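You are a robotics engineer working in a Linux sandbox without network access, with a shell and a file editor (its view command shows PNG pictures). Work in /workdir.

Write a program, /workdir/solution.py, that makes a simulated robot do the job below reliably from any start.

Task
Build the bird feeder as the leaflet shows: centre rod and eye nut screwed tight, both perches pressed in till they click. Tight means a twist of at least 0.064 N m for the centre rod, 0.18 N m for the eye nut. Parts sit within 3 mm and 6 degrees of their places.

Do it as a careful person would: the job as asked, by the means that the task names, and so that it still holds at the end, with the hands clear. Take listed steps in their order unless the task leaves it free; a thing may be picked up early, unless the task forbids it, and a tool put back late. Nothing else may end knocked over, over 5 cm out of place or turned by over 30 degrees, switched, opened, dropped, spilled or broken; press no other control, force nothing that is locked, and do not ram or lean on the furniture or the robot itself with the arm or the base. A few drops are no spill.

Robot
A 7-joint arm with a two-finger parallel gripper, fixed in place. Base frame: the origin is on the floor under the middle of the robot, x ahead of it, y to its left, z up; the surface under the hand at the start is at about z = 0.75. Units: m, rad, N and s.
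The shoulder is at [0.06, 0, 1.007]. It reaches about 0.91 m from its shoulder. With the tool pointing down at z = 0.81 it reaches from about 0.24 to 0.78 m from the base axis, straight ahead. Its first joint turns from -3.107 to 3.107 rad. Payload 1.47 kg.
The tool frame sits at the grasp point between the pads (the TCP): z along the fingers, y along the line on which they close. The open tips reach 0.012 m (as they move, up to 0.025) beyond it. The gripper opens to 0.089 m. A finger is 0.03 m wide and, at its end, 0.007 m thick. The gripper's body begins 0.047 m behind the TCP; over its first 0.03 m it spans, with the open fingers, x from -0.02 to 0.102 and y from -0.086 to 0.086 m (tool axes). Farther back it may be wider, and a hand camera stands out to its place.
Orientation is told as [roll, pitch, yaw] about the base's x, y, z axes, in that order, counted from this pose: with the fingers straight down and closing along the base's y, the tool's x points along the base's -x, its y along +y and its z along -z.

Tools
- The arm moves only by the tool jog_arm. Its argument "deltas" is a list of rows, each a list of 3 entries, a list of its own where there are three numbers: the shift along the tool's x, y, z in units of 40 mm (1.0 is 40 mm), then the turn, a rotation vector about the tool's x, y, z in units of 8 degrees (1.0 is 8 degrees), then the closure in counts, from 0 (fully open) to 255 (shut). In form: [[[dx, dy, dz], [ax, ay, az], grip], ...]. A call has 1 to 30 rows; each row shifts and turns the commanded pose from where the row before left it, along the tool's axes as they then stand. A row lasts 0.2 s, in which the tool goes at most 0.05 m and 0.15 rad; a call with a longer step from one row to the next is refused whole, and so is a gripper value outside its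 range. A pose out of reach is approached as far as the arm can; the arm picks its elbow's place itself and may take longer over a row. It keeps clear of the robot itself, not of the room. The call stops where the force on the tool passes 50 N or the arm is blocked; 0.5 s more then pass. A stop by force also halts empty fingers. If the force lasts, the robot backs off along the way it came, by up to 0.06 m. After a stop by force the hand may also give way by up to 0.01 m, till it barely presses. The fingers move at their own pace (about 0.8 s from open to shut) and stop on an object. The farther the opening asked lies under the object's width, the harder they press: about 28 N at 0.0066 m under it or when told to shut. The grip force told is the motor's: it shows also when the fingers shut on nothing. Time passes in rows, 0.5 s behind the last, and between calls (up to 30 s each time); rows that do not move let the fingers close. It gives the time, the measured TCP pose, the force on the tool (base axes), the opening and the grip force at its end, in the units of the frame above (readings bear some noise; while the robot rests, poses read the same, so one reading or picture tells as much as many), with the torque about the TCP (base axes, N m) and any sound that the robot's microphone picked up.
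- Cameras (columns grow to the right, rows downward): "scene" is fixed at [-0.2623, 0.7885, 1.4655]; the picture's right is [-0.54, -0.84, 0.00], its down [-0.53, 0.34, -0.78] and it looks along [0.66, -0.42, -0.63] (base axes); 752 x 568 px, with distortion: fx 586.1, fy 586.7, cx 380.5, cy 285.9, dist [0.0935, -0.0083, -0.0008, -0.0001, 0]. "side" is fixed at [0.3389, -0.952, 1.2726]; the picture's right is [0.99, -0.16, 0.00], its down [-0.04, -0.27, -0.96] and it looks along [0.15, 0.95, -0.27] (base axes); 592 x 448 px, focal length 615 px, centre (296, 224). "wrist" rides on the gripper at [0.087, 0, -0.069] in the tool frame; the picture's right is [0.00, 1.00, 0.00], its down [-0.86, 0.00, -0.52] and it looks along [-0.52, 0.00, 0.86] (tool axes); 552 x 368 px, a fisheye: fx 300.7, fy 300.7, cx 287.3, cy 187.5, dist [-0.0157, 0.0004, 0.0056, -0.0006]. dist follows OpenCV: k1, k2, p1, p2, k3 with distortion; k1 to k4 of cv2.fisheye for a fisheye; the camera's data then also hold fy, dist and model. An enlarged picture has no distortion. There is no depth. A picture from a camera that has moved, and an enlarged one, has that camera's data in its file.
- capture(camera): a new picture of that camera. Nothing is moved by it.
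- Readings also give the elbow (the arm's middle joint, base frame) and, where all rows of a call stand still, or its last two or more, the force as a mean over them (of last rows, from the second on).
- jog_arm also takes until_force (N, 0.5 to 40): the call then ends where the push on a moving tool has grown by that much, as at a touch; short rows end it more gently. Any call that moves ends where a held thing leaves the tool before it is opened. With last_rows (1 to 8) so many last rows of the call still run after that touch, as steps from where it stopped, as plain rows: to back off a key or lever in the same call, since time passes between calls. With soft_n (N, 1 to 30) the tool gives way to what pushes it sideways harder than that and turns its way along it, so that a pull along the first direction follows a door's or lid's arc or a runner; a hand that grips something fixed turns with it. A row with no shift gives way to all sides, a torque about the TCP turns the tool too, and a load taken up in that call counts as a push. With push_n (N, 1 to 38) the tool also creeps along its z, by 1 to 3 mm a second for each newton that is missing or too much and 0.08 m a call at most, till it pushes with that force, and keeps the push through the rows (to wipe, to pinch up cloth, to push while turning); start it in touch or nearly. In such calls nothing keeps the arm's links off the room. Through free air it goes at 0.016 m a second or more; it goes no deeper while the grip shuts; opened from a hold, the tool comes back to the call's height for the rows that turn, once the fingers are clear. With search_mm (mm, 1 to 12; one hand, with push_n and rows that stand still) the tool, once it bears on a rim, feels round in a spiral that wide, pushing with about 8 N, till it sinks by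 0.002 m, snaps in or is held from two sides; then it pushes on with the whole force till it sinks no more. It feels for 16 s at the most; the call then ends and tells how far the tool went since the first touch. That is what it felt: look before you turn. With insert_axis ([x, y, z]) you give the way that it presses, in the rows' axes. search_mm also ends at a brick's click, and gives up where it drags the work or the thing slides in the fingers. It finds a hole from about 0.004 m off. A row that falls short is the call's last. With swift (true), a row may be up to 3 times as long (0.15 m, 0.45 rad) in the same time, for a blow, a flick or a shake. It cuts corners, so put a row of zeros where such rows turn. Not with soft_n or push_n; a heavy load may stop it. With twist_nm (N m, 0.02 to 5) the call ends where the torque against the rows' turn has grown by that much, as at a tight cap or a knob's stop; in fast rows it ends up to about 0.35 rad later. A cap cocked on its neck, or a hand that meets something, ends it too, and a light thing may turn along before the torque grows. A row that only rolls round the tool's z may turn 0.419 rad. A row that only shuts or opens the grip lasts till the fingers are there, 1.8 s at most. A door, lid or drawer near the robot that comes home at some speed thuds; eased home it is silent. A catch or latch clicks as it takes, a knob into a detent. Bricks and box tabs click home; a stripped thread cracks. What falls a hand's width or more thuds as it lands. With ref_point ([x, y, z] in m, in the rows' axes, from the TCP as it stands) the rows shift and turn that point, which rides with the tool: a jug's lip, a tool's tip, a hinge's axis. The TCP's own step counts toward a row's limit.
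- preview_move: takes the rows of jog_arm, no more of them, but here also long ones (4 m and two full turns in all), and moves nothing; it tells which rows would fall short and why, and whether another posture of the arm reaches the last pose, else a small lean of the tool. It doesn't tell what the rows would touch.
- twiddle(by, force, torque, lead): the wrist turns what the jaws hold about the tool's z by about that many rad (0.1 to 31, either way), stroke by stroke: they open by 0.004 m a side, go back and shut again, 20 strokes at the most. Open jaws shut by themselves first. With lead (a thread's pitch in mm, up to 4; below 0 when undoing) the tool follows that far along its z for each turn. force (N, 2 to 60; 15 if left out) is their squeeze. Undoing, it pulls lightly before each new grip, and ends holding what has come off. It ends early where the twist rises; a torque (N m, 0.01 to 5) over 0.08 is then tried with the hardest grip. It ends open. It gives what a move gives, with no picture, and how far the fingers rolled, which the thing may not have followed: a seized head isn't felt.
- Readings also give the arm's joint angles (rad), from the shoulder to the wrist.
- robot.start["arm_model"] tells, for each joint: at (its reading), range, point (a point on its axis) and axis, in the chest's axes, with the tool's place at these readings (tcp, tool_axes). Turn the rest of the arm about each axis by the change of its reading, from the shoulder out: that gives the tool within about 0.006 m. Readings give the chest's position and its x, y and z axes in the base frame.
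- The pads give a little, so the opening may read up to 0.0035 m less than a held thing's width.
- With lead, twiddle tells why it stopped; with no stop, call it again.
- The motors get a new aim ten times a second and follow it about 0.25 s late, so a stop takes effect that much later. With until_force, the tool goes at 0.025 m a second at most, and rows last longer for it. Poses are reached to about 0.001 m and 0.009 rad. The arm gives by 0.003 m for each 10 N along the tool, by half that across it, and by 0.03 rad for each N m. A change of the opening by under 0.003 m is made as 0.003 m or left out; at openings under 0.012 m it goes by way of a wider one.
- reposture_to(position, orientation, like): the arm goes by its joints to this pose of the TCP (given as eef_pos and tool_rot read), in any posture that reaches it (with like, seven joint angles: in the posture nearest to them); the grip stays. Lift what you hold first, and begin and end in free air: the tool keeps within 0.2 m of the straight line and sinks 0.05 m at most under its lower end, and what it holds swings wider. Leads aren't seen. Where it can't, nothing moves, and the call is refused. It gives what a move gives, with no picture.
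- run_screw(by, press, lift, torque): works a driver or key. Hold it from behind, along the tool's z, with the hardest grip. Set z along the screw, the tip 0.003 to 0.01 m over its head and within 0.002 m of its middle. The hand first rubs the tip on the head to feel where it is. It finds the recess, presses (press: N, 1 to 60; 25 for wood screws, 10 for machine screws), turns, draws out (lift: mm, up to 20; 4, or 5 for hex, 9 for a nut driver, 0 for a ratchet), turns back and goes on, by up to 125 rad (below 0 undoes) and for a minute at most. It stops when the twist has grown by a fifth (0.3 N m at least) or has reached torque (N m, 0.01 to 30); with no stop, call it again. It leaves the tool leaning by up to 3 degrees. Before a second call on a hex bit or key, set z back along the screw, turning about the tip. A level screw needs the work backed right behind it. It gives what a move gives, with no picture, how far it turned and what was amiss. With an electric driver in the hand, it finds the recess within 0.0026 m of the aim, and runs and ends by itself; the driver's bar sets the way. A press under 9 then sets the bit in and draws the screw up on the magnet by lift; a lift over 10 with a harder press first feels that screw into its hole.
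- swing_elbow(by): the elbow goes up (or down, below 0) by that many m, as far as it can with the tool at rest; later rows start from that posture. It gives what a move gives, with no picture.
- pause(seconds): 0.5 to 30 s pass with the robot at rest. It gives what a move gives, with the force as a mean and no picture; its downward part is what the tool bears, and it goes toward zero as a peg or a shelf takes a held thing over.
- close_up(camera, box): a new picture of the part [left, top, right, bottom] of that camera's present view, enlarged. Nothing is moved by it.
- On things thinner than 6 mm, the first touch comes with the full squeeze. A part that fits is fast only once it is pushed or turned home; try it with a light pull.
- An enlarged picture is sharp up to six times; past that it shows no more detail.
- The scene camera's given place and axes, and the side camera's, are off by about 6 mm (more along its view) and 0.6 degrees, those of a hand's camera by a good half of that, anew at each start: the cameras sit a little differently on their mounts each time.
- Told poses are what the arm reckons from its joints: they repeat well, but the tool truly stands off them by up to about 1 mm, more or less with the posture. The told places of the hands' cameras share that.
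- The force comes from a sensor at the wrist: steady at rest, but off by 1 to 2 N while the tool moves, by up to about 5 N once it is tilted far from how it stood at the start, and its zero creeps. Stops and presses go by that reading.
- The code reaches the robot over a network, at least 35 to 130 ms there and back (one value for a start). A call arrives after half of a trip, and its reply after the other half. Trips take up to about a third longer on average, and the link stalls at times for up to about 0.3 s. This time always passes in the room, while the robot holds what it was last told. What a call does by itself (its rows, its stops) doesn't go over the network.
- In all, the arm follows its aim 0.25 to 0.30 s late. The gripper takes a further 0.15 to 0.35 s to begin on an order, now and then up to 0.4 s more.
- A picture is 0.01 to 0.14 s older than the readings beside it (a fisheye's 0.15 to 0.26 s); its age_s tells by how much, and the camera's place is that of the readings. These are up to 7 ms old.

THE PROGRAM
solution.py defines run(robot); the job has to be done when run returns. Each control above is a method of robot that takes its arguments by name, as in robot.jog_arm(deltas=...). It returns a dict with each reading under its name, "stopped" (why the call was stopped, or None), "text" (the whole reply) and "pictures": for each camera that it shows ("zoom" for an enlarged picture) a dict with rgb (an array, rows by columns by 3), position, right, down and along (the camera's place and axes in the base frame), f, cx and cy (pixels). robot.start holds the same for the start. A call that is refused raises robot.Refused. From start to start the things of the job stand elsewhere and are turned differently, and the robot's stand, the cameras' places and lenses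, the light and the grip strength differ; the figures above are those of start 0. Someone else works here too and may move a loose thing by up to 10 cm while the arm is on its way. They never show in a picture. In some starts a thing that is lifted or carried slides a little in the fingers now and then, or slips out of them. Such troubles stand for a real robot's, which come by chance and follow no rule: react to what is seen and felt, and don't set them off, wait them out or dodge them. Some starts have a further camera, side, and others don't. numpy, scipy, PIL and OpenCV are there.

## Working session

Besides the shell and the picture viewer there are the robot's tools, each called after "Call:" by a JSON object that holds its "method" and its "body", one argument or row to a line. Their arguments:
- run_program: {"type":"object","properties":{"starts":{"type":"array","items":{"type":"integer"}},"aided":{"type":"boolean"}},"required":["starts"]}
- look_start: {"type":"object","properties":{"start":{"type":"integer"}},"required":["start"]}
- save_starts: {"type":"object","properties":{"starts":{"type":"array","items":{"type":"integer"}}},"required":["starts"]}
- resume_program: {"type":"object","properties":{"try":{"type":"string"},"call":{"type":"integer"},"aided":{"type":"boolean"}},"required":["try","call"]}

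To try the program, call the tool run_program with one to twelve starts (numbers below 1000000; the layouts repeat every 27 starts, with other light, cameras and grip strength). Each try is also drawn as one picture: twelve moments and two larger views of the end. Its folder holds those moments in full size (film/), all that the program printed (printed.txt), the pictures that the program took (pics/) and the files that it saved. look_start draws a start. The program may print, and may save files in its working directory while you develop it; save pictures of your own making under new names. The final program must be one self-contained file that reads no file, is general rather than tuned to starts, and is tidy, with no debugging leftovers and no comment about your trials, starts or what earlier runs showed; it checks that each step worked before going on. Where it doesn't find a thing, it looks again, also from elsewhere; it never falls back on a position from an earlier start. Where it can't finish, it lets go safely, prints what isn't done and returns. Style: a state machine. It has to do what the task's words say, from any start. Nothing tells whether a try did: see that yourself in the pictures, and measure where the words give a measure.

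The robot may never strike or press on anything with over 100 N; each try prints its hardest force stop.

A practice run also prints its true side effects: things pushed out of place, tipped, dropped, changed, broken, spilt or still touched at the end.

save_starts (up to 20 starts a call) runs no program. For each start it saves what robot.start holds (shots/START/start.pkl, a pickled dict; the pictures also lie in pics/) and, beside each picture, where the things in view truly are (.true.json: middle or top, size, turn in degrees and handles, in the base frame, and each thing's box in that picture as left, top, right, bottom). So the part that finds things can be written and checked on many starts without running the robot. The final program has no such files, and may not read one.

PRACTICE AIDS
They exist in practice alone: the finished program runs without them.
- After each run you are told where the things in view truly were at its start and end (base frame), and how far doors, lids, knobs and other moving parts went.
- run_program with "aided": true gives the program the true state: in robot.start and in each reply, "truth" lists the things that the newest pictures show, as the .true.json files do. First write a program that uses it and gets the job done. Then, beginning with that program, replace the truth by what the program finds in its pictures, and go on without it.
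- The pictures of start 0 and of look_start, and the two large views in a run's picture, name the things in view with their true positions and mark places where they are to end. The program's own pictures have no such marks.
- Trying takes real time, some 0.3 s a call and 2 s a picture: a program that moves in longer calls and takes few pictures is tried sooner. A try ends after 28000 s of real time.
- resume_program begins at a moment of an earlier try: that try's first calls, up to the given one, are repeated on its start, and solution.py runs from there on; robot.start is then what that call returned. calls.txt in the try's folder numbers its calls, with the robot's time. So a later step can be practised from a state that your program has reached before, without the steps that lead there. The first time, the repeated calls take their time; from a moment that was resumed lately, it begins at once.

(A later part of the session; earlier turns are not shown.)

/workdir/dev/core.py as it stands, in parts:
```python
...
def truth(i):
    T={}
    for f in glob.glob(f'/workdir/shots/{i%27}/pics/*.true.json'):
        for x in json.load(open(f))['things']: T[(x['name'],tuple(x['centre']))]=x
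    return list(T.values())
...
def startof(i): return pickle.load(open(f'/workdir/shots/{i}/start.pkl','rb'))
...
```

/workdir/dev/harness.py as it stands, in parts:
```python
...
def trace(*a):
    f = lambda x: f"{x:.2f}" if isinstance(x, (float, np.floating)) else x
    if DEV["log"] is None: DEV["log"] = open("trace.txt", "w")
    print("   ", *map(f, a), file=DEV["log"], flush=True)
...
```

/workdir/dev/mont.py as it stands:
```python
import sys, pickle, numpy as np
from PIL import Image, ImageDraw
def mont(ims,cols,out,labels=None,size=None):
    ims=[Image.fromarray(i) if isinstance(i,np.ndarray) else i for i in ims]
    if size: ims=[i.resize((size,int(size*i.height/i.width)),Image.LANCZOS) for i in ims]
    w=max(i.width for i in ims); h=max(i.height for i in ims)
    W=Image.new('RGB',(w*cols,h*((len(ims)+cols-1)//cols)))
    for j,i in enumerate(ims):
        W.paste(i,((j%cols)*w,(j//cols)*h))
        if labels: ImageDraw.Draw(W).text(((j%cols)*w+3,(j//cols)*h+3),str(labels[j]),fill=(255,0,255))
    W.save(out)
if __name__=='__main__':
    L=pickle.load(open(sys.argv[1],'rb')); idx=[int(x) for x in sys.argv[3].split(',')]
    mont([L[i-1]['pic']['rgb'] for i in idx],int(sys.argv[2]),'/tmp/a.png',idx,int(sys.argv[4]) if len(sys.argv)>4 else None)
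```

```bash
cd /workdir/runs; for s in 0 5; do echo == $s; grep -E "^    (\[.* (tilt_in|slide_in|lower) |check|felt|down|\(-0.6, 3.6)" 018_start$s/trace.txt | sed 's/heard: snap/S/g' | cut -c1-130; done
```

```text
== 0
    [37] t=66 lower centre rod
    down 0.25 [ 0.28 -0.07  0.25 -0.1  -0.12  0.36] [ 0.2 -0.4 -0.1] 12.00 stopped in row 4: the force on the tool changed by 
    check 0.71 [ 0.63 -0.49 -1.16  0.96 -0.6   0.  ] TRUE [ 1.7 -1.1  1.6] tilt 0/0
    [191] t=288 lower seed wedge
    down 87.22 [ 1.01  0.08 87.22  0.02 -0.12 -0.05] [ 1.4  0.6 -1.4] 36.00 stopped in row 16: the force on the tool changed b 
    felt 15.36 [ 0.39 -0.6  15.38 -0.4  -2.17 -3.72] [-0.05  1.16  4.02] 36.00  
    down 14.79 [ 0.5  -1.08 14.8  -0.5  -2.   -3.88] [1.7 1.2 0.8] 36.00 stopped in row 3: the force on the tool changed by 
    felt 2.32 [ 0.52  0.3   2.37 -1.54 -4.2  -0.05] [0.51 1.35 7.79] 36.00 stopped in row 3: it sank and bears again, or is h 
    down 2.32 [ 0.52  0.31  2.37 -1.58 -4.2   0.04] [0.5 0.8 2.1] 36.00 stopped in row 1: the force on the tool changed by 
    check 0.59 [-1.04 -0.85  0.13 -0.7   0.26 -0.13] TRUE [0.  0.9 1.1] tilt 0/0
    [221] t=356 tilt_in first gable wall
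    (-0.6, 3.6, 0) 8.93 [ 1.44  0.2   8.94  0.02 -0.33  0.14] [ 0.72 -0.63 -0.17] 12.00  
    down 0.30 [ 1.23  0.2   0.3   0.14 -0.56  0.14] [ 2.14 -1.14  0.13] 12.00  
    check 0.69 [-0.07  0.05 -1.24 -0.64  0.85 -0.16] TRUE [1.4 0.7 1. ] tilt 0/0
    [251] t=397 tilt_in second gable wall
    (-0.6, 3.6, 0) 8.08 [-0.05 -0.53  8.08 -0.11 -0.14  0.19] [ 0.63 -0.63 -0.93] 12.00  
    down -1.00 [ 0.17  0.   -1.   -0.05 -0.02  0.19] [ 0.12 -0.03 -0.58] 12.00  
    check 0.72 [-0.87  0.1   0.98 -0.02  0.07  0.  ] TRUE [0.5 1.  0.9] tilt 0/0
    [285] t=450 slide_in first pane
    down 1.34 [ 1.83  0.12  1.35 -0.25 -0.41 -0.02] [ 1.18 -0.65  0.37] 2.90  
    check 0.96 [ 0.   -0.03  0.77 -0.4   1.61 -0.36] TRUE [0.9 0.2 0.2] tilt 2/0
    [330] t=514 slide_in second pane
    down 0.11 [ 0.97  0.23  0.11 -0.18 -0.13 -0.06] [ 0.78 -0.69  3.35] 2.90  
    check 0.95 [ 0.   -0.14 -0.04 -0.34  0.56 -0.37] TRUE [-0.1  0.   0.9] tilt 1/0
    [375] t=579 tilt_in first trough board
    (-0.6, 3.6, 0) 3.57 [ 1.28  1.05  3.57  0.3  -0.47  0.16] [3.48 0.01 0.11] 6.10  
    down 0.71 [ 1.14  0.84  0.71  0.3  -0.36  0.16] [ 2.26 -0.53  2.33] 6.10  
    check 0.63 [-0.69 -0.27 -1.99 -1.45 -0.98  0.79] TRUE [ 0.   0.4 -0.8] tilt 0/0
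    [410] t=634 tilt_in second trough board
    (-0.6, 3.6, 0) 6.76 [ 1.5  -0.11  6.76  0.   -0.65  0.03] [ 1.45 -1.89  4.51] 6.10  
    down 0.93 [ 2.02  0.65  0.93  0.11 -0.48  0.07] [ 2.17 -1.1   2.32] 6.10  
    check 0.37 [-0.39  0.06  1.47 -0.12 -1.37  0.04] TRUE [ 1.3  1.6 -0.4] tilt 0/0
    [444] t=681 tilt_in first seed cup
    (-0.6, 3.6, 0) 7.85 [ 1.49  0.24  7.85  0.34  0.09 -0.06] [ 1.74 -1.93  1.64] 33.30  
    down 0.14 [ 1.64  0.02  0.14  0.31 -0.02 -0.12] [ 2.65 -2.42  1.  ] 33.30  
    check 0.78 [ 1.35  0.16 -0.52 -0.02  0.22  0.19] TRUE [ 2.2  0.6 -1.1] tilt 0/0
    [478] t=741 tilt_in second seed cup
    (-0.6, 3.6, 0) 6.75 [ 0.95  0.79  6.75 -0.1   0.03 -0.24] [ 2.84 -2.18  0.84] 33.30  
    down -0.85 [ 1.1  -0.73 -0.85 -0.16  0.14 -0.24] [ 2.48 -2.22  0.3 ] 33.30  
    check 0.77 [-0.6   0.   -1.17  0.09 -0.06 -0.1 ] TRUE [ 0.6 -0.3 -1.1] tilt 0/0
    [510] t=786 lower first perch
    down 2.74 [ 0.1   0.03  2.74 -0.02 -0.26  0.32] [ 0.3 -0.8  0.7] 8.80 stopped in row 4: the force on the tool changed by 
    check 0.71 [-0.09 -0.09  2.06 -0.    0.1  -0.01] TRUE [1.2 0.4 3.8] tilt 9/0
    [548] t=841 lower second perch
    down 3.01 [ 0.32  0.15  3.01  0.13 -0.13  0.25] [0.1 0.2 1. ] 8.80 stopped in row 4: the force on the tool changed by S
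    check 0.92 [-0.14 -0.07  2.57  0.    0.21 -0.1 ] TRUE [1.9 0.7 3.6] tilt 4/0
    [583] t=901 lower roof
    down 0.46 [-0.26  0.69  0.46  0.09 -0.3  -0.35] [0.2 1.4 3.2] 16.00  SS
    check 0.74 [-0.18  0.99  0.75  0.12 -0.91  0.1 ] TRUE [1.  0.5 1.3] tilt 0/0
== 5
    [39] t=69 lower centre rod
    down -0.11 [-0.23  0.19 -0.11 -0.13  0.06  0.1 ] [-0.3  0.1  0.3] 12.20 stopped in row 4: the force on the tool changed by 
    check 0.85 [-0.68  0.11  1.46 -0.31  0.08  0.  ] TRUE [ 0.6 -0.9  0.1] tilt 0/0
    [124] t=230 lower seed wedge
    down 3.76 [ 1.29  0.13  3.76 -0.2   0.01 -0.17] [-1.   1.2 -0.6] 36.10 stopped in row 7: the force on the tool changed by 
    felt -1.97 [-0.45 -0.93 -1.97 -0.25 -0.15 -1.52] [0.3  0.19 7.27] 36.50  
    down -1.97 [-0.38 -1.   -1.97 -0.25 -0.15 -1.52] [2.8 1.4 5.3] 36.50  
    check 0.60 [ 0.33 -0.75  0.63 -0.83  0.7  -0.44] TRUE [ 2.2 -0.3 -0.3] tilt 0/0
    [155] t=298 tilt_in first gable wall
    (-0.6, 3.6, 0) 8.44 [ 0.89  0.53  8.44 -0.15 -0.25 -0.06] [ 1.61 -1.76 -0.85] 12.20  
    down 0.68 [ 0.66  0.42  0.69  0.02 -0.19 -0.06] [ 1.54 -2.02  2.74] 12.20  
    check 0.70 [ 0.58  0.15 -0.11  0.06 -0.12  0.17] TRUE [ 1.8  0.7 -0.5] tilt 0/0
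    [185] t=339 tilt_in second gable wall
    (-0.6, 3.6, 0) 8.81 [-0.76 -0.45  8.81  0.17  0.11  0.16] [ 1.94 -0.04  0.11] 12.20  
    down 0.74 [-0.74 -0.3   0.74 -0.06  0.33  0.16] [1.19 0.07 1.97] 12.20  
    check 0.72 [-0.51 -0.18  0.55  0.26 -0.15  0.34] TRUE [ 0.8 -0.1 -0.5] tilt 0/0
    [218] t=380 slide_in first pane
    down 0.54 [-0.38  0.24  0.54 -0.28  0.39  0.3 ] [0.03 0.07 0.72] 2.70  
    check 0.98 [-0.    0.1  -0.82 -0.13  0.66  0.06] TRUE [ 1.   0.7 -0.4] tilt 1/0
    [264] t=450 slide_in second pane
    down 0.95 [-0.31  0.34  0.95  0.1   0.04  0.02] [1.   0.17 0.85] 2.70  
    check 0.95 [-0.   -0.12 -0.93  0.22  0.64  0.26] TRUE [ 0.2 -0.  -0.4] tilt 1/0
    [308] t=513 tilt_in first trough board
    (-0.6, 3.6, 0) 2.49 [-0.28  0.09  2.49 -0.01  0.25  0.11] [ 2.5  -0.4   0.03] 6.10  
    down -0.66 [-0.42 -0.11 -0.66 -0.12  0.37  0.07] [ 0.97  0.07 -0.52] 6.10  
    check 0.69 [ 0.24  0.21 -4.21  4.3   0.21 -0.24] TRUE [ 2.1  0.4 -2.3] tilt 0/0
    [341] t=562 tilt_in second trough board
    (-0.6, 3.6, 0) 3.56 [-0.19 -0.4   3.56  0.37 -0.02  0.06] [ 1.02 -1.49  0.61] 6.10  
    down -1.10 [ 0.45  0.03 -1.1   0.37  0.09  0.05] [-0.86 -0.31 -0.23] 6.10  
    check 0.00 [0. 0. 0. 0. 0. 0.] TRUE [ 1.   0.1 -2.3] tilt 0/0
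    [375] t=617 tilt_in first seed cup
    (-0.6, 3.6, 0) 5.93 [ 1.45  0.12  5.94  0.52 -0.19 -0.38] [ 0.15 -0.08 -0.09] 32.70  
    down -0.37 [ 0.4  -0.24 -0.37  0.52 -0.19 -0.38] [ 0.5   0.32 -0.05] 32.70  
    check 0.73 [-0.25  0.73 -1.41 -0.02 -0.03 -0.01] TRUE [ 1.  -0.2 -2.7] tilt 0/0
    [410] t=673 tilt_in second seed cup
    (-0.6, 3.6, 0) 5.90 [ 0.27  0.42  5.9  -0.14 -0.4   0.1 ] [ 2.63 -2.34  0.68] 33.10  
    down -0.30 [ 0.49  0.63 -0.3  -0.02 -0.29  0.1 ] [ 2.08 -2.29  1.52] 33.10  
    check 0.80 [-0.69  0.68 -1.89 -0.46 -0.15  0.11] TRUE [ 0.9  1.1 -2.9] tilt 0/0
    [445] t=722 lower first perch
    down 2.07 [0.22 0.15 2.07 0.   0.06 0.02] [0.1 0.1 0.3] 9.10 stopped in row 4: the force on the tool changed by 
    check 0.90 [-0.02  0.08  1.35 -0.   -0.11  0.08] TRUE [1.5 0.1 1.9] tilt 20/0
    [479] t=775 lower second perch
    down 2.44 [-0.31  0.04  2.44  0.17 -0.08  0.04] [0.6 0.6 1. ] 8.70 stopped in row 4: the force on the tool changed by S
    check 0.91 [-0.14 -0.05  1.05  0.    0.09 -0.03] TRUE [1.3 1.4 2.2] tilt 9/0
    [513] t=830 lower roof
    down 0.40 [-0.04 -0.09  0.4  -0.02  0.19 -0.07] [0.4 0.4 0.2] 16.00 stopped in row 11: the force on the tool changed b SS
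    check 0.83 [-0.08  0.48  0.74  0.21 -0.35  0.16] TRUE [ 1.3 -0.1  0.2] tilt 0/0
    [565] t=924 lower eye nut
    down -1.24 [ 0.48 -0.02 -1.24 -0.14  0.06  0.2 ] [ 0.8 -0.5 -0.5] 6.10  SS
    check 0.34 [ 0.16  0.03 -3.32  1.89 -0.99 17.16] TRUE [ 1.7 -0.1  5.7] tilt 0/0
```

```bash
cd /workdir/dev; grep -B1 -E "^    (lifted|carried)" ../runs/018_start0/trace.txt | grep -E "lifted|carried|line_up" | cut -c1-120; python - <<'E'
import glob,re
from PIL import Image
from mont import mont
t=open('/workdir/runs/018_start0/trace.txt').read()
calls=[int(c) for c in re.findall(r'\[(\d+)\] t=\d+ line_up',t)]
fs=[]
al=sorted(glob.glob('/workdir/runs/018_start0/show_*.jpg'))
for c in calls:
    k=[i for i,f in enumerate(al) if int(f.split('show_')[1][:4])>c][0]
    fs+=[al[k-1],al[k]]
fs=[f for i,f in enumerate(fs) if i//2 in (0,1,2,4,6,8,10,12)]
mont([Image.open(f) for f in fs],4,'/tmp/a.png',[f.split('show_')[1][:4] for f in fs],400)
E
```

```text
    lifted 0.72 [-0.86  0.04  0.05 -0.17  0.57  0.  ] 12.00 TRUE [-1.7  0.5 -1.1] tilt 0/0
    [34] t=65 line_up centre rod
    carried 0.84 [-6.08 -0.31  1.95 -0.24  2.97 -0.  ] 12.00 TRUE [-1.5 -0.4 -1.2] tilt 0/0
    lifted 0.53 [-0.93  0.27 -0.06 -0.49  0.2  -0.03] 36.00 TRUE [-1.2 -0.  -0.3] tilt 0/1
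    [188] t=288 line_up seed wedge
    carried 0.53 [ 0.34 -0.32 -0.06 -0.41  2.18 -0.07] 36.00 TRUE [ 0.3 -0.   3.4] tilt 5/0
    lifted 0.71 [ 1.17 -0.95 -1.77 -0.03 -0.61 -0.23] 12.00 TRUE [ 0.4 -0.2 -2.1] tilt 0/0
    [218] t=354 line_up first gable wall
    carried 0.69 [ 0.11 -1.09 -1.83  0.1  -0.09 -0.22] 12.00 TRUE [ 0.9  0.2 -2.1] tilt 0/0
    lifted 0.44 [-1.53 -0.72  4.14 -0.26  0.72 -0.12] 12.00 TRUE [ 0.7  0.7 -2. ] tilt 0/0
    [248] t=396 line_up second gable wall
    carried 0.64 [-0.33 -0.54 -0.35 -0.27  0.15 -0.1 ] 12.00 TRUE [ 0.4  0.2 -2. ] tilt 1/0
    lifted 0.59 [-0.11  0.28 -0.52 -0.39  0.06 -0.39] 2.90 TRUE [ 1.2 -0.7 -1.5] tilt 0/0
    [282] t=449 line_up first pane
    carried 0.76 [ 1.18 -0.07 -0.38 -0.09  0.93  0.15] 2.90 TRUE [ 1.3 -0.   0.5] tilt 3/0
    lifted 0.91 [-1.16 -0.19  0.34 -0.11  1.1   0.11] 2.90 TRUE [-0.8 -0.  -1.5] tilt 0/0
    [327] t=513 line_up second pane
    carried 0.89 [-2.6   0.98  0.59 -0.05  0.75  0.22] 2.90 TRUE [-0.2  0.1 -1.1] tilt 0/0
    lifted 0.94 [ 0.59 -0.53  0.94 -0.07 -0.51  0.47] 6.10 TRUE [-0.6  0.1 -1.6] tilt 2/0
    [372] t=578 line_up first trough board
    carried 0.60 [ 1.12  1.08 -0.51 -0.08 -0.31 -0.33] 6.10 TRUE [-0.7  0.5 -0.9] tilt 1/1
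    lifted 0.83 [ 3.49 -0.15 -3.39 -0.    1.34  0.08] 6.10 TRUE [-1.5 -0.3 -2.3] tilt 1/0
    [407] t=633 line_up second trough board
    carried 0.96 [-0.64  0.6   2.07 -0.13 -0.82  0.1 ] 6.10 TRUE [-0.3 -0.3 -2.2] tilt 1/0
    lifted 0.53 [-1.46 -0.54  1.37 -0.25 -1.07 -0.13] 33.30 TRUE [-0.2  0.2 -0.7] tilt 0/1
    [441] t=680 line_up first seed cup
    carried 0.87 [ 1.74 -0.43 -1.05  0.26  1.16 -0.02] 33.30 TRUE [-0.5  0.1 -1.7] tilt 1/0
    lifted 0.62 [-1.95  0.61  1.44  0.15 -1.24 -0.01] 33.30 TRUE [ 1.1 -0.2 -0.3] tilt 0/1
    [475] t=740 line_up second seed cup
    carried 0.65 [ 1.   -0.07  1.16  0.11 -1.31  0.02] 33.30 TRUE [ 0.3 -0.1 -0.7] tilt 1/0
    lifted 0.85 [ 0.74 -0.43  0.37  0.15  0.06  0.19] 8.80 TRUE [-0.1 -0.3 -1.2] tilt 1/0
    [507] t=785 line_up first perch
    carried 0.81 [-0.39 -0.32 -0.66  0.11  1.71  0.25] 8.80 TRUE [-1.1 -0.1 -0.8] tilt 9/10
    lifted 0.85 [ 0.08 -0.5   1.29  0.18 -0.5   0.24] 8.80 TRUE [-1.1 -0.2 -0.1] tilt 1/0
    [545] t=840 line_up second perch
    carried 0.82 [-1.14 -0.05 -0.98  0.02  1.45  0.24] 8.80 TRUE [-1.9  0.5 -0.2] tilt 10/10
    lifted 0.87 [ 0.47  0.47 -0.18 -0.11 -0.52  0.13] 16.00 TRUE [ 1.6  0.  -0.1] tilt 0/1
    [580] t=900 line_up roof
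    carried 0.86 [ 0.65  0.45 -0.23 -0.1  -0.75  0.13] 16.00 TRUE [ 1.4 -0.1 -0.5] tilt 1/0
    lifted 0.44 [-0.17 -0.73 -0.21  0.14 -0.35  0.3 ] 17.90 TRUE [ 0.  -0.  -1.3] tilt 106/106
    carried 0.73 [-2.92  0.71  2.06 -0.27 -1.46  0.2 ] 17.90 TRUE [ 0.1  0.3 -1.3] tilt 102/103
    lifted 0.39 [-3.31  0.59  0.97 -0.26  0.71 -0.17] 17.90 TRUE [ 0.6 -0.6 -1.6] tilt 102/101
    carried 0.34 [-2.46  0.62 -0.07 -0.24  0.94 -0.1 ] 17.90 TRUE [ 0.6 -0.4 -0.8] tilt 104/103
    lifted 0.35 [ 1.81  0.1   0.67  0.08 -0.59 -0.15] 32.80 TRUE [ 1.3 -0.7  0.1] tilt 102/101
    carried 0.54 [ 0.71 -0.61  1.06  0.03  0.95  0.26] 32.80 TRUE [ 0.9  0.6 -0.3] tilt 1/0
    lifted 0.82 [-1.33 -0.35 -0.02  0.05 -1.12  0.03] 6.10 TRUE [ 1.2 -0.4 -1.3] tilt 1/2
```

View /tmp/a.png

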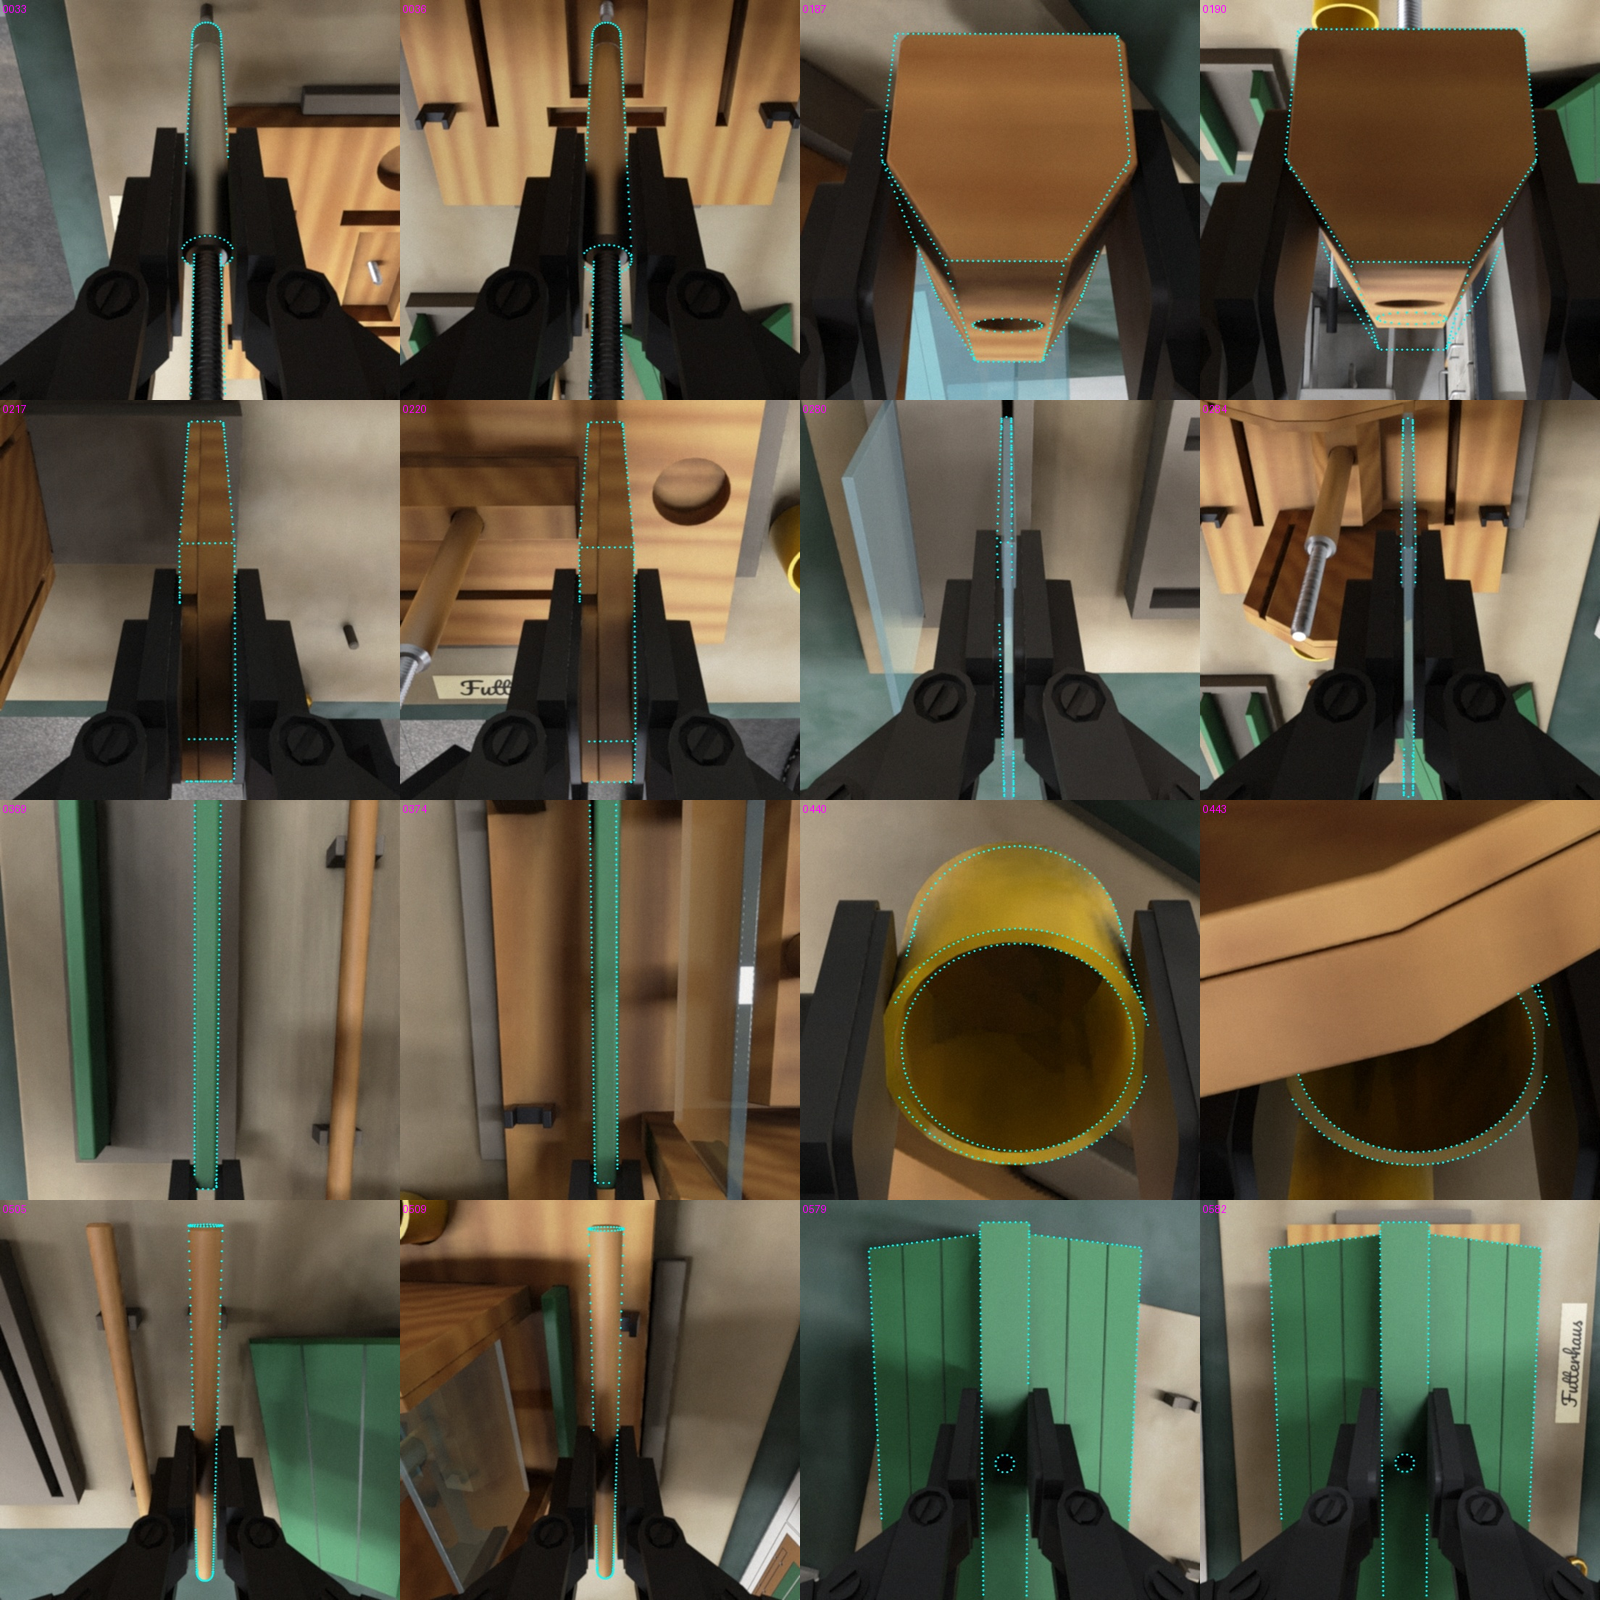

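```bash
cd /workdir/dev; python - <<'E'
from core import *
for t in truth(23):
    if 'cup' in t['name'] or 'nut' in t['name']: print(t)
s=startof(0); print({k:(v if k!='rgb' else v.shape) for k,v in s['pictures']['scene'].items()}); print(s['arm_model']['point'], s['arm_model']['range'])
E
grep -h "heard" ../runs/018_start0/replies.txt | head -1 | cut -c300-900; grep -h "felt\|first touch" ../runs/018_start0/replies.txt | head -3 | cut -c380-1100
```

```text
{'name': 'seed cup', 'centre': [0.267, 0.192, 0.771], 'size': [0.034, 0.034, 0.032], 'yaw': 69.0, 'tilt': 29, 'foot_top_z': [0.747, 0.796], 'box': [449, 321, 476, 347]}
{'name': 'seed cup', 'centre': [0.578, -0.005, 0.778], 'size': [0.034, 0.034, 0.032], 'yaw': -95.0, 'tilt': 0, 'foot_top_z': [0.762, 0.794], 'box': [502, 203, 521, 225]}
{'name': 'eye nut', 'centre': [0.431, 0.482, 0.769], 'size': [0.034, 0.018, 0.048], 'yaw': 150.0, 'tilt': 102, 'foot_top_z': [0.755, 0.783], 'box': [268, 286, 294, 299]}
{'position': array([-0.26,  0.79,  1.47]), 'right': array([-0.54, -0.84,  0.  ]), 'down': array([-0.53,  0.34, -0.78]), 'along': array([ 0.66, -0.42, -0.63]), 'f': 586.1, 'cx': 380.5, 'cy': 285.9, 'fy': 586.7, 'dist': array([ 0.09, -0.01, -0.  , -0.  ,  0.  ]), 'model': 'radial', 'age_s': 0.05, 'rgb': (568, 752, 3)}
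[[0.06, 0.0, 0.0], [0.06, 0.0, 0.0], [0.0667, 0.0058, 0.2929], [0.1051, 0.0415, 0.2913], [0.3625, 0.2804, 0.2958], [0.3625, 0.2804, 0.2958], [0.4182, 0.3321, 0.1988]] [[-3.05433, 3.05433], [-2.02458, 2.05949], [-3.05433, 3.05433], [-0.05236, 3.15905], [-3.05433, 3.05433], [-1.65806, 3.10669], [-3.05433, 3.05433]]
0.275, 0.1739, 1.1169] | joints allow a turn about the tool's z of: [4.887, -1.745] | chest position: [-0.0002, 0.0003, 1.007] | chest axes: [[1.0, 0.0, 0.0], [0.0, 1.0, 0.0001], [0.0, -0.0001, 1.0]] | heard: snap | stopped in row 5: the force on the tool changed by as much as was asked; the commanded pose now lies on the row's line, as far along as the tool got
0.485, 1.695, -0.206, 0.99, -1.218] | elbow: [0.1289, 0.203, 1.2141] | joints allow a turn about the tool's z of: [4.887, -2.094] | the tool went since the first touch: [-0.0004, 0.0016, -0.0706] | chest position: [-0.0003, 0.0002, 1.007] | chest axes: [[1.0, 0.0, 0.0001], [0.0, 1.0, 0.0001], [-0.0001, -0.0001, 1.0]]
9, 1.703, -0.269, 0.967, -1.222] | elbow: [0.1311, 0.2072, 1.209] | joints allow a turn about the tool's z of: [5.061, -2.094] | the tool went since the first touch: [-0.0009, 0.0008, -0.0081] | chest position: [-0.0002, 0.0003, 1.007] | chest axes: [[1.0, 0.0, 0.0], [0.0, 1.0, 0.0], [0.0, 0.0, 1.0]] | stopped in row 3: it sank and bears again, or is held from two sides; the commanded pose is now the measured one
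```

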